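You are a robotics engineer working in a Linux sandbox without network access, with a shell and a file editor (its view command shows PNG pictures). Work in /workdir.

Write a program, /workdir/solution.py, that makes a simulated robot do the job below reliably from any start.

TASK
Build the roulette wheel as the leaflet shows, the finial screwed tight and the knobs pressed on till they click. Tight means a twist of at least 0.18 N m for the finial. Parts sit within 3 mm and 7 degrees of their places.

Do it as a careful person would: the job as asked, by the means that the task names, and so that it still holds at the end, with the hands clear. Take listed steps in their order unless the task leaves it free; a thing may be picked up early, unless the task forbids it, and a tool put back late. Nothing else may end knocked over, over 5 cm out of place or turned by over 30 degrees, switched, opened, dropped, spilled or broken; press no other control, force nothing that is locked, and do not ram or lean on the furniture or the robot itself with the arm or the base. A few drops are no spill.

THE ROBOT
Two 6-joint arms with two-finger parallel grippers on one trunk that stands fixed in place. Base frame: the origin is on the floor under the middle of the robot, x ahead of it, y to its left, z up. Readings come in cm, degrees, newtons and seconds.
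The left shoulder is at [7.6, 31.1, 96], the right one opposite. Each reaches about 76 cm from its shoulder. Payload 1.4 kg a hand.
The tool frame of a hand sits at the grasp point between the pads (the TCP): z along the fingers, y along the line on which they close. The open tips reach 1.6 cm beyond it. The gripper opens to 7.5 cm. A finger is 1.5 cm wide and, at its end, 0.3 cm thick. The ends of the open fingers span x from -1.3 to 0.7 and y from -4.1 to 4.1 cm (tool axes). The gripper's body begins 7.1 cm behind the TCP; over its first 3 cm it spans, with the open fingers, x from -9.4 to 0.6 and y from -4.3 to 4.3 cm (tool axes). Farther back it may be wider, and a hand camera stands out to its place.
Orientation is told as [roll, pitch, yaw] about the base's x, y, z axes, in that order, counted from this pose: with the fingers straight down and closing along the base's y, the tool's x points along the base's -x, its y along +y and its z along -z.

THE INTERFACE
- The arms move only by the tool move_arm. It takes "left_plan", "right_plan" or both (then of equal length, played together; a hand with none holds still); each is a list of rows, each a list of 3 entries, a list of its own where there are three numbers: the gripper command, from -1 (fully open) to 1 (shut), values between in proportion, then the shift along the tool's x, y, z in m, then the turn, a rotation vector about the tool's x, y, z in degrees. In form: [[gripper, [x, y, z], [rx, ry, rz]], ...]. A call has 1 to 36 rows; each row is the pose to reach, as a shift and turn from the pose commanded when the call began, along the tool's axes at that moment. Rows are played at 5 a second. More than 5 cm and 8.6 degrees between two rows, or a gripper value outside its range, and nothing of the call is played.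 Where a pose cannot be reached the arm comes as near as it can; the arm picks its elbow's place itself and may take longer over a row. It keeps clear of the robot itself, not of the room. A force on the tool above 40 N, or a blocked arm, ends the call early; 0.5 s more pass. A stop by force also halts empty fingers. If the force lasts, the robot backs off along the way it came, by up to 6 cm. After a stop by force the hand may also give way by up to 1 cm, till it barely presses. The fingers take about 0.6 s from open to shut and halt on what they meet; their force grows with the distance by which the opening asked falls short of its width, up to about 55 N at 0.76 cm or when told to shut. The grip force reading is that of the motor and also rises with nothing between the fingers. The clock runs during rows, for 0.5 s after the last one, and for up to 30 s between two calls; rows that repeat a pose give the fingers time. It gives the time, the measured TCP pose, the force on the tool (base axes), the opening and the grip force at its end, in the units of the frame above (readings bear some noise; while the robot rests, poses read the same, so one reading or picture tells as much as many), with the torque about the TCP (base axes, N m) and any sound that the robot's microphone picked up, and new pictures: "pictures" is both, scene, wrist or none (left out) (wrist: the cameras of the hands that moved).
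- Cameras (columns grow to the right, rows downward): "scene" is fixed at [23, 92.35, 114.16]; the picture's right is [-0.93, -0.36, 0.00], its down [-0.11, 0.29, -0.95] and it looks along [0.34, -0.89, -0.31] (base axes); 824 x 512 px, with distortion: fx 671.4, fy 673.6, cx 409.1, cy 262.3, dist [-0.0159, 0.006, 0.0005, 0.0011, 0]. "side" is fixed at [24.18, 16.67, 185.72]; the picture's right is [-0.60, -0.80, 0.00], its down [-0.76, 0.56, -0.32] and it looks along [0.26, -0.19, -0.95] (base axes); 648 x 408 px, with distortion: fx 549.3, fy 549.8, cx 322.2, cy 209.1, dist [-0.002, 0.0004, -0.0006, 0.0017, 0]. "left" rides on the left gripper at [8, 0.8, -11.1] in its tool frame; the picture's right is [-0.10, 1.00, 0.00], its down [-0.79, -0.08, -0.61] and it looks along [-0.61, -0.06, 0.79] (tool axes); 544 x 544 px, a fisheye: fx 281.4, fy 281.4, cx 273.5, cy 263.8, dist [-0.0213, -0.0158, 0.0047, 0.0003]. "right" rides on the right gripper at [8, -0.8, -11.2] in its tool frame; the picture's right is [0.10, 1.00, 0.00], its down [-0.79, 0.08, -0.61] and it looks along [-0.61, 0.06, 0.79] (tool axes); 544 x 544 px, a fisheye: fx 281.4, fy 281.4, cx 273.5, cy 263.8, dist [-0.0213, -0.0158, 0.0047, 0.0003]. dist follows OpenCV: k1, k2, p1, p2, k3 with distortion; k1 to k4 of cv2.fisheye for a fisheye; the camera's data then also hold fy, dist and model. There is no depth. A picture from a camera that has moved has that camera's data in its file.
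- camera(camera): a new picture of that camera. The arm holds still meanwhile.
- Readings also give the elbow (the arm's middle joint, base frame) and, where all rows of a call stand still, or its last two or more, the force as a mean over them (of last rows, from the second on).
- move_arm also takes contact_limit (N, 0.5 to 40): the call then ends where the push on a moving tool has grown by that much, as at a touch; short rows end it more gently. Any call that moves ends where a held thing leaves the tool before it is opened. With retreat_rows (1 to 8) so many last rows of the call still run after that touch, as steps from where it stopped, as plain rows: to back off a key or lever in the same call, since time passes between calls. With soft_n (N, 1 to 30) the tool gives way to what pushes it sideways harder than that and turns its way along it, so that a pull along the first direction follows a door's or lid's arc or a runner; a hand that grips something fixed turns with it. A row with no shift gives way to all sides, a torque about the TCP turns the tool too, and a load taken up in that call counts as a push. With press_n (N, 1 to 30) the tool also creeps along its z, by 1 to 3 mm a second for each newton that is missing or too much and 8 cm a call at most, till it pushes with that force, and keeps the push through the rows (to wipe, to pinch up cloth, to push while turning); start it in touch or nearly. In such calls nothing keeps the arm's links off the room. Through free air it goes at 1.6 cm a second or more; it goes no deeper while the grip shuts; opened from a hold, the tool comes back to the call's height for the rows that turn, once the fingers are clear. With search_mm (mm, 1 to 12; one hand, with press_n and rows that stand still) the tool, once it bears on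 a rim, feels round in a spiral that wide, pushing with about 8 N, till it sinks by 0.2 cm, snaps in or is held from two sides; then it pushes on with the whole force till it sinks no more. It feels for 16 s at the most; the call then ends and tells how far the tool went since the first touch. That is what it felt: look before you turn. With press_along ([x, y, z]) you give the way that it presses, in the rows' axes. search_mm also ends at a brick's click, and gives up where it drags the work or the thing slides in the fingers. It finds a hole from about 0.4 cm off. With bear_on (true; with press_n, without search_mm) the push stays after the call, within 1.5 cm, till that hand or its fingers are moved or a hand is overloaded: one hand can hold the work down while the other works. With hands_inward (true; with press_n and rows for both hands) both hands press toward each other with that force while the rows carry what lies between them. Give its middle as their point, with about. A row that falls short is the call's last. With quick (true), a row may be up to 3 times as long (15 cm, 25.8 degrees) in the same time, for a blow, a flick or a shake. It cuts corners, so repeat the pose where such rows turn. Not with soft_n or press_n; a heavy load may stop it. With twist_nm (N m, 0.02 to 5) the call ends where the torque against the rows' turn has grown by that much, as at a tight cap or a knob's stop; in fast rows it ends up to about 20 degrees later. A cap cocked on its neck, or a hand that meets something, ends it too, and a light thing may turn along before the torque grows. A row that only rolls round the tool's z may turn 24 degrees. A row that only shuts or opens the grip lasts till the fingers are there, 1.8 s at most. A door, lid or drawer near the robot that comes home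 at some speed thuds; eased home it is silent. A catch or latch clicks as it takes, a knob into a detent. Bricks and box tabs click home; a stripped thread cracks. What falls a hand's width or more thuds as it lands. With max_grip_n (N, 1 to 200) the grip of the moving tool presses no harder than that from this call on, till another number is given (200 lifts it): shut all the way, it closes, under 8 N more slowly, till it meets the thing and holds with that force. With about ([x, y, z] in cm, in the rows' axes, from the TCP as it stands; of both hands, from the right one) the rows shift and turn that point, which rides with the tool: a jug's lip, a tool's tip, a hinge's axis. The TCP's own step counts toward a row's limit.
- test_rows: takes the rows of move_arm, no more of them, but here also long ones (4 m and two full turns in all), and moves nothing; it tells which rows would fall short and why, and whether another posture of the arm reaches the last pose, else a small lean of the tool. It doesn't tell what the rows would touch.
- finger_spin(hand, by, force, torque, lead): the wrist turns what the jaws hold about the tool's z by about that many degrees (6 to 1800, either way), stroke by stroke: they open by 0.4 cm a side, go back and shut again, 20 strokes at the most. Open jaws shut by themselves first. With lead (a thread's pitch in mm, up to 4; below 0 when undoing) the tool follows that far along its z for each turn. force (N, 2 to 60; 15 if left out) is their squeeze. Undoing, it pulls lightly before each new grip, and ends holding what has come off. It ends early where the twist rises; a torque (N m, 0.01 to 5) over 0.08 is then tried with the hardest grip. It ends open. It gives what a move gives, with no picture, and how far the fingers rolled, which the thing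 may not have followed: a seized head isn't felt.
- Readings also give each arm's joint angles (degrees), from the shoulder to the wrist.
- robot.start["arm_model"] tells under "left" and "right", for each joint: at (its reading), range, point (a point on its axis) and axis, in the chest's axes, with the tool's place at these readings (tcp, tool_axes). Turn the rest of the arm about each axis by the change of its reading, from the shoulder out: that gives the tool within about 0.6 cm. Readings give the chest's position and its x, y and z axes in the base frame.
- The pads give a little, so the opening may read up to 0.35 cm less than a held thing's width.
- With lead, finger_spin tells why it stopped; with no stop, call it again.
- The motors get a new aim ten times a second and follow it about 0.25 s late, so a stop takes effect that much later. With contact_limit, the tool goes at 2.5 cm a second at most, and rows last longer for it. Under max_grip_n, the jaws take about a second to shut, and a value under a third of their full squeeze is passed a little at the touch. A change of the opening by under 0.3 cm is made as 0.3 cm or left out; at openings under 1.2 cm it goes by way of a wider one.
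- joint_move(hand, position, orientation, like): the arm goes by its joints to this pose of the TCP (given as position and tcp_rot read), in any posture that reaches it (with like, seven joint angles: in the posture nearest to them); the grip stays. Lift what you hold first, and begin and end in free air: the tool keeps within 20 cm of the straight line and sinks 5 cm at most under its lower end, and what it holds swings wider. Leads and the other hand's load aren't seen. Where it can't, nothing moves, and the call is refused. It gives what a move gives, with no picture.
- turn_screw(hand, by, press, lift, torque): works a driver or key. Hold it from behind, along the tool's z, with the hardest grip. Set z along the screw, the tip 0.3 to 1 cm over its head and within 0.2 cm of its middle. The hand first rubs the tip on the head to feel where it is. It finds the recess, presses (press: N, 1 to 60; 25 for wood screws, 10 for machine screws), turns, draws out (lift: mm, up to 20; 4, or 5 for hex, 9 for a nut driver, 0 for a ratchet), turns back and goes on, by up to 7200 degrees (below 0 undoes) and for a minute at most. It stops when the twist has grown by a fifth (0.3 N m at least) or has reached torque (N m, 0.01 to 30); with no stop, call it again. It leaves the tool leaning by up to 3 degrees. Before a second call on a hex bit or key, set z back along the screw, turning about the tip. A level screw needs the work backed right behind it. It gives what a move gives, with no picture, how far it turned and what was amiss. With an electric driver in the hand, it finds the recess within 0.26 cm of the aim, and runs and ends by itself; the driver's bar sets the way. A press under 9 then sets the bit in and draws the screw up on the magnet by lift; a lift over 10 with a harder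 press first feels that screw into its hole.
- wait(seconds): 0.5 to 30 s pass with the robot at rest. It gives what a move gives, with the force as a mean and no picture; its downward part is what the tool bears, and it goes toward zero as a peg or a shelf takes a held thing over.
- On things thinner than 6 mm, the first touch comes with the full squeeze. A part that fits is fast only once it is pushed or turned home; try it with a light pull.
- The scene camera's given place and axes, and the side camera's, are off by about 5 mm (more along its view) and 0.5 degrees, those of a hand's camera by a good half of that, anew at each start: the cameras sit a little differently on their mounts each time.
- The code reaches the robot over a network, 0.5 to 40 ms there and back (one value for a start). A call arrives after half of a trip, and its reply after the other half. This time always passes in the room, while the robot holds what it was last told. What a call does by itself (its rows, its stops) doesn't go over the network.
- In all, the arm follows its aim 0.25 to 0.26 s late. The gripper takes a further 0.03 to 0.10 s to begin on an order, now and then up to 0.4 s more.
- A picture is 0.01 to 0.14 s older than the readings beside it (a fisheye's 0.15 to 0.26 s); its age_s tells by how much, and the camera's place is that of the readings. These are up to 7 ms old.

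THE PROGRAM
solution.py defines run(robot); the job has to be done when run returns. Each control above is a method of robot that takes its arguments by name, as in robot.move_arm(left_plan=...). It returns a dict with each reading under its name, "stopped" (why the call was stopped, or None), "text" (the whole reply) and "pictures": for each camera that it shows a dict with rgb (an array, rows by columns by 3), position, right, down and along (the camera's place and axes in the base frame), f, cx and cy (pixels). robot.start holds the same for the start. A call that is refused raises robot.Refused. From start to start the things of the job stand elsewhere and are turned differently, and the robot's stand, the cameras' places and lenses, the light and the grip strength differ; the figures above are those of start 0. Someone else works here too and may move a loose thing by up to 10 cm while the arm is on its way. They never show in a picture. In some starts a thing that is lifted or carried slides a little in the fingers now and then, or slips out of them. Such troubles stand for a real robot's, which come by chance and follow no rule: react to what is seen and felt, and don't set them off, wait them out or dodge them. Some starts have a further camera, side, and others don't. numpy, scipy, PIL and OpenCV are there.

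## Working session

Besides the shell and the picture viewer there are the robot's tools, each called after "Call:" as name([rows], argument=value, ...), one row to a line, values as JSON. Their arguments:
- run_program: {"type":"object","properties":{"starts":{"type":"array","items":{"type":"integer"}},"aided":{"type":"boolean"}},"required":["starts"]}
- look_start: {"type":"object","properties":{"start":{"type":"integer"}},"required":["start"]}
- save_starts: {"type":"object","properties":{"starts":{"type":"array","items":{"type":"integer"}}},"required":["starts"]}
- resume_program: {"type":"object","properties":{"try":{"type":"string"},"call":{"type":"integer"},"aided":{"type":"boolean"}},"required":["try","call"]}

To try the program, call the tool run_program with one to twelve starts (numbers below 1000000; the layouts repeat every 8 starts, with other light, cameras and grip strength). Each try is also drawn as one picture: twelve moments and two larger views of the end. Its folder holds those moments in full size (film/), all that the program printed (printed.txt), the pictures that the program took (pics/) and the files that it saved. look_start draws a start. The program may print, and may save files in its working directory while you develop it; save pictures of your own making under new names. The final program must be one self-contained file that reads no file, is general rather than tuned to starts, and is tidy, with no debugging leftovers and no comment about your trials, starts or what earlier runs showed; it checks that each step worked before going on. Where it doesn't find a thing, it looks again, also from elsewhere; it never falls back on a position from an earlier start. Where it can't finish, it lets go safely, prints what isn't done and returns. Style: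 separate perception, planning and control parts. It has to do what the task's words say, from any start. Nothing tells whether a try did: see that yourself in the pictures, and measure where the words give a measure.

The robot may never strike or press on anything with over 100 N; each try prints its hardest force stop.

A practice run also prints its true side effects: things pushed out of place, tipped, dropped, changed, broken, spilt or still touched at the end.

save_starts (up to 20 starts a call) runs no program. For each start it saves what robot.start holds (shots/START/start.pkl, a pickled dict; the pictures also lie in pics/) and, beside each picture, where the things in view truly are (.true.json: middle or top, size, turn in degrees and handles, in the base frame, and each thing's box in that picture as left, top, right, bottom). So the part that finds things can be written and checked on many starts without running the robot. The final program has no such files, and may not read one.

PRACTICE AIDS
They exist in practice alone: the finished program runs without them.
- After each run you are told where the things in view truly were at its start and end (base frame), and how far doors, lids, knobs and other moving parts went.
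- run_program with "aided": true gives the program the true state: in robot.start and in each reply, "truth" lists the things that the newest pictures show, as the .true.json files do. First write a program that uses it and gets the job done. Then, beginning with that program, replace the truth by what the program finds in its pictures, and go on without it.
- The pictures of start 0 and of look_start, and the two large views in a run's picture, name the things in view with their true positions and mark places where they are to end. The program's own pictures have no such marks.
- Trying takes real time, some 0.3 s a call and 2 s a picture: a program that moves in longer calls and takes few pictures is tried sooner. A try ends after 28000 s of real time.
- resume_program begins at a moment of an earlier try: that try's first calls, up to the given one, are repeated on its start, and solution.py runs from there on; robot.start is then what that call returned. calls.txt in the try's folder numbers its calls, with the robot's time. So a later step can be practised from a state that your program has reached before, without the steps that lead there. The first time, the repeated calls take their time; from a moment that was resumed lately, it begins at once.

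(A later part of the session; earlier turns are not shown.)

```bash
cd /workdir; cat src/53_wheel.py src/55_views.py src/60_arm.py
```

```text
# ---- moving the bowl -------------------------------------------------------------------

RIM_OPENING, WORKING_REACH, HELPING_REACH, CLEAR_OF_PLATE = 4.5, 52.5, 69.0, 25.5


def rim_pose(bowl, bearing, way):
    """The hand astride the bowl's rim at a bearing, facing one way or the other along it."""
    axes = rotation(19 * DEG * np.cross(UP, direction(bearing))) @ hand_axes(bearing + way * 90 * DEG)
    return frame(bowl[:3, 3] + 14.1 * direction(bearing) + 4.4 * UP - axes @ (0, 0, FINGER_TIP), axes)


@dataclass
class Shift:
    """An arm takes the rim at a bearing and brings the bowl to a goal."""
    arm: "Arm"
    bearing: float
    way: int
    goal: np.ndarray


def slots_awkwardness(arm, seats):
    """For a pose of the bowl: how many of some slots would be too far or too near for an arm, and by how much."""
    def awkwardness(bowl):
        total = 0.0
        for seat in seats:
            pose = bowl @ seat.place
            out = min(length((pose[:3, 3] - hand_axes(yaw_of(pose) + turn, 22 * DEG) @ HAND_OFFSET - arm.model.base)[:2])
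                      for turn in (0, math.pi))
            excess = max(0, out - 47, CLEAR_OF_PLATE - pose[0, 3])
            total += min(excess, 1) + 0.1 * excess
        return total
    return awkwardness


def middle_awkwardness(worker):
    """For a pose of the bowl: how much too far its middle would be for a working arm and for its helper."""
    def awkwardness(bowl):
        near, far = (length((bowl[:3, 3] - arm.model.base)[:2]) for arm in (worker, worker.other))
        return max(0, near - WORKING_REACH + 3) + 0.7 * max(0, far - HELPING_REACH + 6)
    return awkwardness


def middle_is_handy(world, arms):
    near, far = sorted(length((world.bowl.point - arm.model.base)[:2]) for arm in arms)
    return near < WORKING_REACH and far < HELPING_REACH


def bowl_places(world):
    """Where the bowl can be slid to in a straight line, staying on the table and clear of all else."""
    steps = np.array([(x, y, 0) for x in np.arange(-12, 12.1, 1) for y in np.arange(-12, 12.1, 1) if x * x + y * y < 150])
    ways = world.bowl.point + steps[:, None] * np.array([0, 0.35, 0.7, 1])[:, None]
    others = [thing for thing in world.things if thing.root is not world.bowl]
    rooms = [thing.kind.shape.distance(localise(thing.pose, ways + 0.5 * UP)) - 15.2 - (3 if thing.kind.width else 2)
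             for thing in others] + [ways[..., 0] - 32.5]
    clear = np.all([room >= np.minimum(0, room[:, :1] - 0.1) for room in rooms], axis=(0, 2))
    ring = ring_edge(14.0, 0, 4)[:, :3]
    return ways[clear & (world.table.carries(ways[:, -1:] + ring).all(axis=1) | ~steps.any(axis=1)), -1]


def plan_shift(world, arms, awkwardness, turns):
    """One stroke on the rim that makes the bowl's pose as little awkward as can be; None if none helps."""
    start = world.bowl.pose
    goals = [(awkwardness(goal) + 0.08 * apart(goal, start) + 0.1 * abs(turn), goal)
             for place in bowl_places(world) for turn in turns for goal in [upright(place, yaw_of(start) + turn)]]
    goals = sorted((item for item in goals if item[0] < awkwardness(start) - 0.3), key=lambda item: item[0])
    holds = []
    for arm in arms:
        before, during = (Space(world, arm, world.bowl, without) for without in ([world.bowl], world.wheel))
        for bearing, way in itertools.product(np.arange(0, 360, 7.5) * DEG, (-1, 1)):
            pose = rim_pose(start, bearing, way)
            if min(before.room(raised(pose, rise), RIM_OPENING, reserve=4 * DEG) for rise in (0, 3)) > 0.15:
                holds.append((during, bearing, way, inverse(start) @ pose))
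    for _, goal in goals[:600]:
        found = []
        for space, bearing, way, hold in holds:
            if joints_for(space.model.base, goal @ hold) is not None:
                path = [pose @ hold for pose in line_between(start, goal, 4, 20 * DEG)][::-1] + [raised(goal @ hold, 3)]
                if all(space.room(pose, RIM_OPENING, reserve=4 * DEG) > 0.8 for pose in path):
                    joints = np.array([space.joints(pose) for pose in (path[0], start @ hold)])
                    found.append((np.minimum(joints - JOINT_LOW, JOINT_HIGH - joints).min(), Shift(space.arm, bearing, way, goal)))
        if found:
            return max(found, key=lambda item: item[0])[1]
    return None


# ---- turning the finial ----------------------------------------------------------------

@dataclass
class Stroke:
    """A clockwise turn of a hand round the finial, from the yaw first down to last."""
    arm: "Arm"
    lean: float
    first: float
    last: float

    @property
    def span(self):
        return self.first - self.last


def free_yaws(world, arm, finial, lean):
    """The longest run of yaws, from high to low, at which an arm can hold the finial."""
    space, runs = Space(world, arm, finial, without=[finial]), [[]]
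    for yaw in heading(finial.point - arm.model.base) + np.arange(100, -101, -10) * DEG:
        pose = grasp_pose(A_FINIAL, finial.pose, yaw, lean)
        if space.room(pose, A_FINIAL.opening, reserve=4 * DEG) > 0.1 and space.joints(raised(pose, 2.5), 2 * DEG) is not None:
            runs[-1].append(yaw)
        else:
            runs.append([])
    return max(runs, key=len)


def plan_stroke(world, arms, finial, wanted):
    """The stroke that comes nearest to a wanted span, with the hand as upright as may be."""
    found = []
    for arm, lean in itertools.product(arms, LEANS[:8]):
        yaws = free_yaws(world, arm, finial, lean)
        if len(yaws) > 2:
            span, middle = min(wanted, yaws[0] - yaws[-1]), (yaws[0] + yaws[-1]) / 2
            far = length((finial.point - arm.model.base)[:2])
            found.append((span / wanted - 0.25 * lean_cost(lean) - 0.01 * far,
                          Stroke(arm, lean, middle + span / 2, middle - span / 2)))
    if not found:
        raise Trouble("no arm can turn the finial")
    return max(found, key=lambda item: item[0])[1]


def plan_spin(world, arms):
    """How far to spin the rotor clockwise so that an empty pin faces the nearer arm; 0 if there is no need."""
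    arm = min(arms, key=lambda arm: length(world.bowl.point - arm.model.base))
    seats = world.open_seats(A_KNOB)
    if any(grasp.cost < 2 for seat in seats for grasp in Reach(world, arm, seat).best()):
        return 0.0
    facing = heading(arm.model.base - world.bowl.point)
    angle = min((heading(seat.point - world.bowl.point) - facing + 25 * DEG) % (2 * math.pi) for seat in seats) - 25 * DEG
    return angle if angle > 25 * DEG else 0.0


def rotor_tipped(rotor, toward, angle=ROTOR_PLAY):
    """How the rotor and all on it move when it is pressed down at a point off its middle."""
    out = direction(heading(toward - rotor.point))
    pivot = rotor.point + ROTOR_PIVOT * out
    return frame(pivot, rotation(angle * np.cross(UP, out))) @ frame(-pivot)


@dataclass
class Brake:
    """The helper's shut finger tips on a point of the rotor's rim, and the stroke that clears them."""
    pose: np.ndarray
    point: np.ndarray
    strength: float
    stroke: Stroke


def plan_brakes(world, stroke, finial):
    """Ways for the other hand to hold the rotor still while the finial is tightened, the best first."""
    worker, helper, rotor, span = stroke.arm, stroke.arm.other, finial.on, 5
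    space = Space(world, helper, rotor)
    yaws = free_yaws(world, worker, finial, stroke.lean)
    span = min(span, len(yaws) - 1)
    sweep = [body_balls(worker.model, worker.model.joints(grasp_pose(A_FINIAL, finial.pose, yaw, stroke.lean)), OPEN)
             for yaw in yaws]
    tips = np.array([(x, y, FINGER_TIP) for x in (finger_slant(FINGER_TIP), FINGER_FRONT) for y in (-0.33, 0.33)])
    found = []
    for swing, roll, lean in itertools.product((0, -25, 25, -50, 50), (-90, -45, 0, 45, 90), range(5, 46, 5)):
        point = rotor.point + 8 * direction(heading(helper.model.base - rotor.point) + swing * DEG) + 1.35 * UP
        axes = hand_axes(heading(point - helper.model.base), lean * DEG) @ rot_z(roll * DEG)
        pose = frame(point - axes @ tips[np.argsort(tips @ axes[2])[:2]].mean(axis=0), axes)
        if min(space.room(raised(pose, rise), 0, reserve=3.5 * DEG) for rise in (0.7, 3)) > 0.4:
            balls = body_balls(helper.model, helper.model.joints(pose), OPEN)
            gaps = [ball_gap(balls, other) for other in sweep]
            gap, first = max((min(min(gaps[k:k + span + 1]), 4) - 0.01 * abs(2 * k + span + 1 - len(yaws)), k)
                             for k in range(len(yaws) - span))
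            if gap > 0.8:
                strength = helper.model.strength(pose, point)
                found.append((min(strength, 14) + 0.8 * gap - 0.02 * lean,
                              Brake(pose, point, strength, Stroke(worker, stroke.lean, yaws[first], yaws[first + span]))))
                note("brake", swing, roll, lean, gap, strength, found[-1][0]) if found[-1][0] >= max(f[0] for f in found) else 0
    return [brake for _, brake in sorted(found, key=lambda item: -item[0])]
# ---- where to look from ----------------------------------------------------------------

def polar_pose(base, swing, reach, height, yaw=0.0, lean=0.0):
    """A hand pose by its bearing and distance from an arm's base; yaw counts from that bearing."""
    return frame(base + reach * direction(swing) + height * UP, hand_axes(swing + yaw, lean))


def parking_pose(base, lean):
    return polar_pose(base, np.sign(base[1]) * 40 * DEG, 27 + max(0, 30 * lean), 3, 0, lean)


def survey_poses(base, attempt):
    """High poses from which one hand's camera sees its half of the table; other ones at each attempt."""
    inward, aside = -np.sign(base[1]), (0, 12, -12)[attempt % 3]
    return [polar_pose(base, inward * (swing + aside) * DEG, reach, height, inward * (yaw - 2 * aside) * DEG, lean * DEG)
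            for swing, reach, height, yaw, lean in
            ((-40, 32, 2, 0, 3), (-5, 42, 4, 0, 15), (0, 25, 0, 0, 0), (38, 42, 2, -10, 12), (48, 32, 0, -45, 0))]


def calibration_poses(space, bowl, count):
    """Postures, as unlike each other as can be, from which the camera sees much of the bowl."""
    base, random = space.model.base, np.random.default_rng(0)
    ring = carry(bowl, [slot[:3, 3] for slot in SLOTS])
    far = length((bowl[:3, 3] - base)[:2])
    view, found = View(space.model.lens, None), []
    for _ in range(1500):
        pose = polar_pose(base, heading(bowl[:3, 3] - base) + random.uniform(-0.8, 0.8), random.uniform(20, min(far + 6, 60)),
                          bowl[2, 3] - base[2] + random.uniform(16, 25), random.uniform(-1.2, 1.2), random.uniform(-0.2, 0.8))
        view.pose, view.blockers = pose @ space.model.mount, [(fingers(OPEN), pose, 0), PLATE_IN_SIGHT]
        distance = length(view.eye - bowl[:3, 3])
        if distance < 46 and view.eye[2] - bowl[2, 3] > 0.55 * distance and view.shows(ring).sum() >= 6:
            if space.room(pose, OPEN, reserve=8 * DEG) > 2.5:
                found.append((distance, pose))
    found = [pose for _, pose in sorted(found, key=lambda item: item[0])[:max(20, len(found) // 2)]]
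    joints = np.array([space.model.joints(pose) for pose in found]).reshape(-1, 6) * (1, 1.5, 1.5, 1, 1.3, 0.6)
    chosen = [0] if found else []
    while 0 < len(chosen) < min(count, len(found)):
        chosen.append(np.linalg.norm(joints[:, None] - joints[chosen], axis=2).min(axis=1).argmax())
    return sorted((found[k] for k in chosen), key=hand_yaw)


def close_poses(space, thing, count):
    """Poses from which the camera sees a thing from nearby, from unlike directions."""
    random, view, found = np.random.default_rng(0), View(space.model.lens, None), []
    corners = carry(thing.pose, thing.kind.shape.corners)
    for _ in range(1500):
        yaw = heading(thing.point - space.model.base) + random.uniform(-1.9, 1.9)
        place = thing.point + random.uniform((-7, -7, 3), (7, 7, 8)) + thing.kind.height * UP
        pose = frame(place, hand_axes(yaw, random.uniform(-0.4, 0.9)))
        view.pose, view.blockers = pose @ space.model.mount, [(fingers(OPEN), pose, 0.5), PLATE_IN_SIGHT]
        if len(found) < 60 and space.joints(pose, 4 * DEG) is not None and view.shows(corners).mean() > 0.95:
            if space.room(pose, OPEN) > 1.2:
                found.append((view.eye - thing.point, pose))
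    found = sorted(found, key=lambda item: length(item[0]))[:30]
    sights, chosen = unit(np.array([sight for sight, _ in found]).reshape(-1, 3)), [0] if found else []
    while 0 < len(chosen) < min(count, len(found)):
        chosen.append(np.linalg.norm(sights[:, None] - sights[chosen], axis=2).min(axis=1).argmax())
    return [found[k][1] for k in chosen]
# ======================================================================================
# Control
# ======================================================================================

SHAKE = np.array([0.6, 1.7, -1.5, 0.9, 0.6, 0.5]) * DEG
SCATTER = np.array([0.25, 0.25, 0.6, 1 * DEG, 1 * DEG, 1 * DEG])


def reading_of(reply, side):
    turn = Rotation.from_euler("xyz", reply[side + "_tcp_rot"], degrees=True).as_matrix()
    return frame(reply[side + "_position"], turn @ HAND_DOWN)


def camera_of(picture):
    left, _, right = np.linalg.svd(np.array([picture["right"], picture["down"], picture["along"]], float).T)
    return frame(picture["position"], left @ right)


def quiver(aims, first, last):
    """Adds to rows of joint angles a to-and-fro whose strength runs from first to last."""
    strengths = np.linspace(first, last, len(aims))
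    return [aim + SHAKE * strength * (-1) ** k for k, (aim, strength) in enumerate(zip(aims, strengths))]


def off_plate(reading):
    """An aim, moved ahead or up just so far that the robot does not hold the hand back from its plate."""
    moves = (shifted(reading, step * way) for step in np.arange(0, 3, 0.1) for way in (AHEAD, UP))
    return next((moved for moved in moves if plate_gap(moved) > 0.3), reading)


class Link:
    """The robot, its newest readings, and the sounds that it has picked up."""

    def __init__(self, robot):
        self.robot, self.reply, self.sounds = robot, robot.start, ""

    def move(self, side, rows):
        try:
            self.reply = self.robot.move_arm(**{side + "_plan": rows})
        except self.robot.Refused as refusal:
            raise Trouble(f"the robot refused a move: {refusal}") from None
        self.sounds += f"{self.reply.get('heard') or ''}"
        return self.reply["stopped"] or ("out of reach" if "out of reach" in self.reply["text"] else None)

    def picture(self, side):
        return self.robot.camera(camera=side)["pictures"][side]


class Arm:
    """Moves one hand to true poses. Friction in the joints is shaken out by a fading quiver."""

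    def __init__(self, link, side):
        self.link, self.side, self.other = link, side, None
        self.aim = reading_of(link.reply, side)
        base = np.array(link.reply["chest position"], float) + (6, 30 if side == "left" else -30, 0)
        picture = link.reply["pictures"][side]
        self.model = ArmModel(base, inverse(self.aim) @ camera_of(picture), picture)
        self.opening, self.grip, self.parked = OPEN, None, False
        self.lag = np.zeros(6)

    @property
    def joints(self):
        return joints_for(self.model.base, reading_of(self.link.reply, self.side), stretch=True)

    @property
    def aimed_joints(self):
        return joints_for(self.model.base, self.aim, stretch=True)

    @property
    def hand(self):
        return self.model.hand(self.joints)

    @property
    def gap(self):
        return self.link.reply[self.side + "_finger_gap"]

    @property
    def twist(self):
        """The torque that resists a clockwise turn about the vertical."""
        return self.link.reply[self.side + "_ft_torque"][2]

    def aim_for(self, pose, force=0 * UP, point=None):
        """The joint angles to aim at for the hand to be at a pose, bearing its load and pushing on a point."""
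        joints = self.model.joints(nudged(pose, self.lag))
        joints = self.model.joints(pose) if joints is None else joints
        if joints is None:
            raise Trouble("a place is out of reach")
        push = self.model.strain(joints, force, pose[:3, 3] if point is None else point) if force.any() else 0
        return joints + self.burden(joints) + push

    def burden(self, joints):
        """The give of the joints under what the hand holds."""
        if not self.grip:
            return 0
        return self.model.strain(joints, self.grip.kind.weight * UP, (self.model.hand(joints) @ self.grip.pose)[:3, 3])

    def play(self, aims):
        """Plays rows of joint angles."""
        poses, self.parked = [self.aim], False
        for joints in aims:
            poses += line_between(poses[-1], off_plate(tool_pose(self.model.base, joints)), 4.9, 8.4 * DEG)
        for first in range(1, len(poses), 36):
            batch = poses[first:first + 36]
            steps = [inverse(self.aim) @ pose for pose in batch]
            stop = self.link.move(self.side, [[1 - 2 * self.opening / OPEN, (step[:3, 3] / 100).tolist(),
                                               (rotation_vector(step[:3, :3]) / DEG).tolist()] for step in steps])
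            self.aim = reading_of(self.link.reply, self.side) if stop else batch[-1]
            if self.grip and (self.gap < 0.25 or "left the tool" in (stop or "")):
                part, self.grip = Thing(self.grip.kind, self.hand @ self.grip.pose), None
                raise Missing(part, "slipped out of the fingers")
            if stop:
                raise Trouble(f"the {self.side} arm was stopped: {stop}")

    def follow(self, path, speed):
        """Runs along a dense path at so many cm a row, starting and ending gently."""
        self.play(self.paced(path, speed) + [self.aim_for(path[-1])])

    def paced(self, path, speed):
        aims = np.array([self.aimed_joints] + [self.aim_for(pose) for pose in path])
        steps = [step_between(a, b) for a, b in zip([self.hand] + path, path)]
        rows = np.cumsum([0] + [max(length(step[:3]) / speed, length(step[3:]) / (7.5 * DEG), 1e-6) for step in steps])
        count = math.ceil(rows[-1]) + 1
        paces = np.minimum(1, 0.5 * np.minimum(np.arange(1, count + 1), np.arange(count, 0, -1)))
        times = np.cumsum(paces) / paces.sum() * rows[-1]
        return list(np.array([np.interp(times, rows, column) for column in aims.T]).T)

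    def settle(self, pose, level=0.15, height=0.15):
        """Brings the hand, in free air, to a nearby pose within some limits, and learns how it trails its aim."""
        for _ in range(6):
            self.play(self.paced(line_between(self.hand, pose), 1.5) + quiver([self.aim_for(pose)] * 10, 1.0, 0.0))
            miss = step_between(self.hand, pose)
            note("settle", self.side, self.grip and self.grip.kind.name, self.joints[2] / DEG, miss[:3], self.lag[:3], quiet=True)
            self.lag = np.clip(self.lag + miss - 0.7 * np.clip(miss, -SCATTER, SCATTER), -3 * SCATTER, 3 * SCATTER)
            if length(miss[:2]) < level and abs(miss[2]) < height:
                break

    def feel(self, path, push, point):
        """Goes along a path with a quiver, pushing down on a point with a force that grows to push."""
        forces = np.minimum(np.arange(1, len(path) + 1) / 4, 1) * push
        aims = [self.aim_for(pose, -force * UP, point) for pose, force in zip(path, forces)]
        self.play(quiver(aims, 0.8, 0.6) + quiver(aims[-1:] * 5, 0.5, 0.0))

    def press(self, pose, force, point):
        """Stays at a pose while pushing on a point with a force."""
        aim = self.aim_for(pose, force, point)
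        self.play(list(np.linspace(self.aimed_joints, aim, 4))[1:] + quiver([aim] * 4, 0.4, 0.0))

    def relax(self):
        """Stops pushing on anything."""
        self.play(list(np.linspace(self.aimed_joints, self.joints + self.burden(self.joints), 4))[1:])

        self.opening = opening
        self.play([self.aimed_joints] * 2)

    def shoot(self):
        load = (self.grip.kind.shape, self.grip.pose) if self.grip else None
        return Shot(self.model, self.link.picture(self.side), self.joints, self.gap, load)
```

```bash
cd /workdir; cat src/70_cell.py src/75_seeker.py src/80_fitter.py
```

```text
class Cell:
    """The two arms, how they get about, and how they look round."""

    def __init__(self, robot):
        self.link, self.world = Link(robot), World()
        self.arms = [Arm(self.link, side) for side in SIDES]
        self.arms[0].other, self.arms[1].other = self.arms[::-1]
        self.surveys = 0

    def travel(self, arm, pose, floor=0.0):
        space, arm.lag = Space(self.world, arm, floor=floor, margin=0.3), 0.3 * arm.lag
        path = space.route(arm.hand, pose, max(arm.gap, arm.opening), arm.grip)
        arm.follow(path, 3.0 if arm.grip else 4.5)

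    def go(self, arm, pose, opening=None, floor=0.0, within=0.6):
        """Brings a hand to a pose, with the other arm out of the way, and opens it there as wanted."""
        self.park(arm.other, floor)
        self.travel(arm, pose, floor)
        arm.opening = arm.opening if opening is None else opening
        arm.settle(pose, within, within)

    def park(self, arm, floor=0.0):
        if not arm.parked:
            lean = np.clip(hand_lean(arm.hand) if arm.grip else 0, 5 * DEG, 40 * DEG)
            self.travel(arm, parking_pose(arm.model.base, lean), floor)
            arm.parked = True

    def rise(self, arm, height):
        arm.settle(Space(self.world, arm).highest(arm.hand, height), 0.6, 0.6)

    def get_clear(self, arm):
        """Stops a hand pushing and raises it off the work; if that cannot be, it steps to where there is most room."""
        try:
            arm.relax()
            if not arm.grip and arm.opening == 0 and arm.gap > 0.3:
                arm.set_grip(arm.gap + 1.5)
            if arm.hand[2, 3] < self.world.height + 17:
                self.rise(arm, 4)
        except Missing:
            raise
        except Trouble:
            arm.play([arm.aim_for(Space(self.world, arm).roomiest(arm.hand, arm.gap, arm.grip))])

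    def shots_from(self, arm, poses, floor=0.0, openings=(OPEN, 5.5, 3.5)):
        """Takes a picture at each of some poses that the hand can get to."""
        for pose, opening in zip(poses, itertools.cycle(openings)):
            try:
                self.go(arm, pose, opening, floor, within=np.inf)
            except Trouble as trouble:
                note("no shot", trouble)
                continue
            yield arm.shoot()

    def overview(self):
        self.surveys += 1
        return [shot for arm in self.arms if not arm.grip
                for shot in self.shots_from(arm, survey_poses(arm.model.base, self.surveys - 1))]

    def survey(self):
        """Looks over the table with both hands and learns the arms' errors from the bowl."""
        for arm in sorted(self.arms, key=lambda arm: abs(arm.hand[1, 3])):
            self.park(arm)
        shots, sightings = [], []
        while not sightings:
            if self.surveys == 3:
                raise Trouble("the bowl is nowhere to be seen")
            shots = self.overview()
            for arm in self.arms:
                arm.model.sight_fingers([shot for shot in shots if shot.model is arm.model])
            sightings = list(filter(None, map(sight_bowl, shots)))
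        self.learn(shots, sightings)
        for arm in self.arms:
            poses = calibration_poses(Space(self.world, arm, floor=11), self.world.bowl.pose, 6)
            for shot in self.shots_from(arm, poses, floor=11):
                shots.append(shot)
                sightings += filter(None, [sight_bowl(shot, self.world.bowl.pose)])
        if self.learn(shots, sightings) > 1:
            self.world.take_stock(self.overview())

    def learn(self, shots, sightings):
        """Sets up the arms' models and the world anew; gives the number of places where the bowl has stood."""
        result, world = calibrate_allowing_a_move(sightings), self.world
        for model, errors in result.errors.items():
            model.errors = errors
        world.bowl = Thing(A_BOWL, result.bowls[-1])
        world.height, world.things = world.bowl.point[2], [world.bowl]
        note("learn", len(sightings), result.cost, np.round(result.misfits, 1), world.bowl.point, yaw_of(world.bowl.pose) / DEG, len(result.bowls))
        for arm in self.arms:
            arm.model.cloth = cloth_round([shot.view() for shot in shots if shot.model is arm.model], world.bowl.pose)
        world.take_stock(shots)
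        return len(result.bowls)

    def find_bowl(self, shots):
        """Takes the bowl's pose from the first of some shots that shows it well; gives False if none does."""
        bowl = self.world.bowl
        for shot in shots:
            sighting = sight_bowl(shot, bowl.pose, self.world.filled(A_DEFLECTOR))
            if sighting and length(sighting.bowl[:3, 3] - carry(shot.view().hand, shot.model.mount[:3, 3])) < 48:
                note("bowl", step_between(bowl.pose, sighting.bowl) / np.repeat([1, DEG], 3))
                bowl.place = upright((*sighting.bowl[:2, 3], self.world.height), yaw_of(sighting.bowl))
                return True
        return False

    def seek_bowl(self):
        """Looks for the bowl from above its last place, with a free hand, and then from farther off."""
        for arm in sorted(self.arms, key=lambda arm: length(self.world.bowl.point - arm.model.base)):
            if not arm.grip:
                poses = calibration_poses(Space(self.world, arm, floor=13), self.world.bowl.pose, 3)
                if self.find_bowl(self.shots_from(arm, poses + survey_poses(arm.model.base, 0), floor=13)):
                    return
        raise Trouble("the bowl is nowhere to be seen")
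class Seeker:
    """Finds a part that has fallen or been moved, however it lies, and lists it again."""

    def __init__(self, cell):
        self.cell, self.world = cell, cell.world

    def views(self, point, poses_for, floor=0.0):
        """Views from the poses that a function gives for an arm's space; the nearer arm is asked first."""
        views = []
        for arm in sorted(self.cell.arms, key=lambda arm: length(point - arm.model.base)):
            if len(views) < 2:
                poses = poses_for(Space(self.world, arm, floor=floor))
                views += [shot.view() for shot in self.cell.shots_from(arm, poses, floor, openings=[OPEN])]
        return views

    def close_views(self, thing):
        return self.views(thing.point, lambda space: close_poses(space, thing, 3))

    def examine(self, kind, spot):
        """Looks closely at a spot; gives True if the part is there."""
        world = self.world
        homes = [home for home in world.homes(kind) if apart(home.pose, frame(spot)) < 1.5]
        guess = homes[0] if homes else Thing(kind, frame(spot))
        views = self.close_views(guess)
        if not views:
            return False
        keep_dev(world, views, spot, kind)
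        if homes and is_at_home(world, views, guess):
            part = Thing(kind, guess.pose) if kind is A_KNOB else guess
        else:
            part = fit_stray(world, views, kind, spot)
        if part:
            world.things = [part] + [thing for thing in world.things
                                     if thing.kind is not A_STRANGER or apart(thing.pose, part.pose) > 3]
        return part is not None

    def search_round(self, kind, point):
        """Looks first in a seat that is close to a point, and then at whatever stands out round about."""
        spots = [home.point for home in self.world.homes(kind) if apart(home.pose, frame(point)) < 2]
        if any(self.examine(kind, spot) for spot in spots):
            return True
        middle = frame((max(point[0], 28), point[1], self.world.height))
        views = self.views(point, lambda space: calibration_poses(space, middle, 4), floor=6)
        ground = Ground(self.world, point)
        spots = ground.spots(views)[:3]
        keep_dev(self.world, views, point, kind)
        return any(self.examine(kind, spot) for spot in spots)

    def take_stock(self):
        shots = self.cell.overview()
        self.cell.find_bowl(shots)
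        self.world.take_stock(shots)

    def find(self, kind, point):
        """Seeks a part round the point where it was last, and then everywhere."""
        world = self.world
        if kind in (A_ROTOR, A_CROSS) and apart(frame(point), world.bowl.pose) > 15:
            self.take_stock()
            if world.loose(kind):
                return
        if not self.search_round(kind, point):
            self.search_table(kind)

    def search_table(self, kind):
        """Seeks the parts of a kind all over the table, and then in the bowl and on the tray."""
        world = self.world
        self.take_stock()
        if len(world.loose(kind)) >= world.still_to_fit().count(kind):
            return
        if any(self.examine(kind, stranger.point) for stranger in world.loose(A_STRANGER)):
            return
        if not any(self.search_round(kind, thing.point) for thing in [world.bowl] + world.loose(A_TRAY)):
            raise Trouble(f"the {kind.name} is nowhere to be seen")
class Fitter:
    """Takes parts and puts them down or into their seats, checking each step."""

    RUBS = ((0.1, 0.3, 1.0), (0.3, 0.5, 1.0), (0.5, 0.7, 1.0), (0.7, 0.2, 2.0), (0.3, 0.9, 3.0))
    PROBES = ((0.07, 0), (0.22, 0), (-0.1, 0), (0.07, 0.17), (0.07, -0.17))

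    def __init__(self, cell):
        self.cell, self.world = cell, cell.world

    def look(self, arm, *trackers, yaws=(0.0,)):
        """Takes a picture, and finds in it what the hand holds and the tracked things."""
        shot = arm.shoot()
        if arm.grip:
            if not arm.grip.update(shot.view(past_load=False)):
                raise Trouble(f"the {arm.grip.kind.name} sits askew in the fingers")
            shot.load = (arm.grip.kind.shape, arm.grip.pose)
        view = shot.view()
        for tracker in trackers:
            if not tracker.update(view, yaws):
                raise Missing(tracker.thing)
            tracker.thing.found_at(tracker.pose)
        return view

    def approach(self, grasp):
        """Brings the open hand round a loose part, looking as it comes down."""
        arm, part = grasp.arm, grasp.thing
        space = Space(self.world, arm, part, without=[part], margin=0)
        tracker = Tracker(self.world, part, spread(0.7, 0.3, (3 if part.fallen else 0.4) * DEG, 4 * DEG))
        if behind_plate(arm.model, raised(grasp.pose, 3), part.point):
            for pose in close_poses(Space(self.world, arm), part, 2):
                self.cell.go(arm, pose, OPEN)
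                self.look(arm, tracker)
        self.cell.go(arm, space.highest(grasp.pose, 5), grasp.hold.opening)
        if part.on:
            view = self.look(arm, Tracker(self.world, part.on, tracker.doubt))
            tracker = Tracker(self.world, part, spread(0.2, 0.15, 0.6 * DEG, 3 * DEG))
            if not tracker.update(view):
                raise Missing(part)
            part.found_at(tracker.pose)
        else:
            self.look(arm, tracker)
        if not tracker.sightings:
            raise Missing(part)
        arm.settle(space.highest(grasp.pose, min(part.kind.height - part.kind.tip_height, 2) + 0.5), 0.25, 0.4)
        self.look(arm, tracker)
        arm.settle(grasp.pose)
        self.look(arm, tracker)

    def take(self, grasp):
        """Closes the hand on a loose part and lifts it; a grip that is not as it should be is taken anew."""
        arm, part, kind, hold = grasp.arm, grasp.thing, grasp.thing.kind, grasp.hold
        for allowed in (0.3, 0.4, 0.6):
            self.approach(grasp)
            arm.set_grip(0)
            note("closed", kind.name, arm.gap, step_between(grasp.pose, arm.hand)[:3])
            if abs(arm.gap - kind.gap + kind.width - hold.width) < 0.3 and abs(arm.hand[2, 3] - grasp.pose[2, 3]) < allowed:
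                break
            arm.set_grip(hold.opening)
        else:
            self.cell.rise(arm, 3)
            raise Missing(part)
        held = inverse(arm.hand) @ part.pose
        held[1, 3] = 0
        self.world.things.remove(part)
        arm.grip = Grip(kind, hold.width, held, held, part)
        self.cell.rise(arm, 2)
        self.look(arm)

    def let_go(self, arm, thing):
        """Opens the hand, leaving a thing behind, and draws back a little."""
        opening, arm.grip = arm.grip.width + 1.4, None
        self.world.things.append(thing)
        arm.relax()
        arm.set_grip(opening)
        self.cell.rise(arm, min(thing.kind.height - thing.kind.tip_height, 2) + 1)

    @staticmethod
    def hand_for(grasp, place):
        """The hand's pose that has its part, as it truly sits in the fingers, at a place."""
        hold = inverse(grasp.arm.grip.pose)
        turn = wrapped(hand_yaw(grasp.hold.pose) - hand_yaw(hold))
        if grasp.thing.kind is A_DEFLECTOR and grasp.thing.on:
            turn = round(turn / math.pi) * math.pi
        return place @ upright((0, 0, 0), turn) @ hold

    def put(self, grasp):
        if grasp.thing.on is None:
            self.set_down(grasp)
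        else:
            self.seat(grasp)

    def set_down(self, grasp):
        """Puts the held part on the table."""
        arm, place = grasp.arm, grasp.thing
        self.cell.go(arm, raised(self.hand_for(grasp, place.pose), 2))
        arm.grip.update(arm.shoot().view(past_load=False))
        pose = self.hand_for(grasp, place.pose)
        arm.settle(raised(pose, 0.9), 0.2, 0.3)
        arm.feel(line_between(raised(pose, 0.9), raised(pose, -0.6), 0.17), 0, place.point)
        left_at = arm.hand @ arm.grip.pose
        note("set down", place.kind.name, step_between(place.pose, left_at)[:3], tilt_of(left_at) / DEG)
        self.let_go(arm, Thing(place.kind, left_at if place.fallen else upright(left_at[:3, 3], yaw_of(left_at))))

    def seat(self, grasp):
        """Lowers the held part into its seat, lets go, and sees that it sits there."""
        arm, seat, kind = grasp.arm, grasp.thing, grasp.thing.kind
        spins = np.array([0, -8, 8, -16, 16] if kind is A_KNOB else [0]) * DEG
        tracker = Tracker(self.world, seat.on, spread(0.5, 0.3, 0.4 * DEG, (4 if kind is A_KNOB else 2) * DEG))

        def hand():
            mouth = tracker.pose @ raised(seat.place, kind.entry)
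            return self.hand_for(grasp, upright(mouth[:3, 3] - kind.entry * UP, yaw_of(mouth)))

        self.cell.go(arm, Space(self.world, arm).highest(hand(), kind.entry + (3.3 if kind is A_DEFLECTOR else 2.2)))
        self.look(arm, tracker, yaws=spins)
        for ahead, aside in self.PROBES if kind is A_KNOB else [(0, 0)] * (3 if kind is A_DEFLECTOR else 1):
            arm.settle(raised(hand(), kind.entry + 0.7), 0.15, 0.3)
            self.look(arm, tracker, yaws=spins)
            pose = self.enter(arm, shifted(hand(), rot_z(hand_yaw(hand())) @ (ahead, aside, 0)), kind)
            if pose is not None:
                break
            tracker.doubt = tracker.doubt + spread(0.05, 0.05, 0.2 * DEG, (4 if kind is A_KNOB else 1) * DEG)
        else:
            raise Trouble(f"the {kind.name} does not go into its seat")
        if kind is A_KNOB:
            self.click_on(arm, pose, seat)
        elif kind is A_FINIAL:
            self.start_thread(arm, pose, seat)
        yaw = yaw_of(arm.hand @ arm.grip.pose) - yaw_of(seat.on.pose)
        part = Thing(kind, seat.place if kind is A_DEFLECTOR else upright(seat.place[:3, 3], yaw), seat.on)
        self.let_go(arm, part)
        if kind is not A_KNOB:
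            self.confirm(arm, part, tracker)

    def enter(self, arm, pose, kind):
        """Feels the held part down to a pose; where it stands on a rim or jams, it is rubbed round till it sinks.

        Gives the pose at which it went in, or None.
        """
        point, rubs = (pose @ arm.grip.pose)[:3, 3], list(self.RUBS[:{A_KNOB: 1, A_DEFLECTOR: 3}.get(kind)])
        arm.settle(raised(pose, kind.entry + 0.45), 0.1, 0.3)
        arm.feel(line_between(raised(pose, kind.entry + 0.45), raised(pose, kind.entry - 0.5), 0.12), 0, point)
        before = np.inf
        while (height := arm.hand[2, 3] - pose[2, 3]) > 0.27:
            note("enter", kind.name, height, arm.hand[:2, 3] - pose[:2, 3], len(rubs))
            if height < kind.entry - 0.6:
                pose = shifted(pose, (arm.hand[:3, 3] - pose[:3, 3]) * (1, 1, 0))
            if height < min(before - 0.25, kind.entry - 0.3):
                arm.feel(line_between(raised(pose, height), raised(pose, max(height - 1.5, -0.1)), 0.17), 1.0, point)
            elif rubs:
                first, last, push = rubs.pop(0)
                arm.feel(spiral(raised(pose, height - 0.2), first, last), push, point)
            elif height < min(0.5, 0.42 * kind.entry):
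                break
            else:
                return None
            before = height
        note("entered", kind.name, height, arm.hand[:2, 3] - pose[:2, 3], len(rubs))
        return shifted(pose, (arm.hand[:3, 3] - pose[:3, 3]) * (1, 1, 0))

    def click_on(self, arm, pose, seat):
        """Presses the held knob on till it clicks, going with the rotor as that tips."""
        link, rotor = self.cell.link, seat.on.on
        strength, link.sounds = arm.model.strength(pose, seat.point), ""
        for force, share in zip((3, 6, 9, 13, 16, 19, 22, 25), (0, 0.45, 1, 1, 1, 1, 1, 1)):
            if "snap" not in link.sounds and force < strength + 3:
                tipped = rotor_tipped(rotor, seat.point, share * ROTOR_PLAY)
                arm.press(tipped @ pose, -min(force, strength) * tipped[:3, 2], carry(tipped, seat.point))
                note("press", force, strength, step_between(pose, arm.hand) / np.repeat([1, DEG], 3), link.sounds)
        arm.press(tipped @ pose, -3 * UP, seat.point)
        arm.press(pose, 0 * UP, seat.point)
        if "snap" not in link.sounds:
            raise Trouble("a knob does not click on")

    def start_thread(self, arm, pose, seat):
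        """Gives the finial its first part of a turn before it is let go."""
        space = Space(self.world, arm, seat)
        poses = [swung(raised(pose, -0.35), seat.point, -turn * DEG) for turn in range(6, 121, 6)]
        poses = list(itertools.takewhile(lambda pose: space.room(raised(pose, 0.35), 3.8, reserve=4 * DEG) > 0, poses))
        arm.play([arm.aim_for(pose) for pose in poses + poses[-1:] * 2])

    def confirm(self, arm, part, tracker):
        """Sees that a part that has been let go sits in its seat; if that is in doubt, it has to be sought."""
        view = arm.shoot().view()
        tracker.doubt = tracker.doubt + spread(0.1, 0.1, 0.3 * DEG, 0.5 * DEG)
        tracker.update(view)
        expected = tracker.pose @ part.place
        match = locate(view, part.kind.shape, expected, spread(0.1, 0.3, 3 * DEG, 3 * DEG), self.world.blockers(part))
        step = step_between(expected, match.pose)
        note("confirm", part.kind.name, match.score, match.share, step / np.repeat([1, DEG], 3))
        if match.score < 0.65 or length(step[:3]) > 0.5 or length(step[3:5]) > 7 * DEG:
            self.world.things.remove(part)
            raise Missing(Thing(part.kind, part.pose), "does not seem to sit in its seat")
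```

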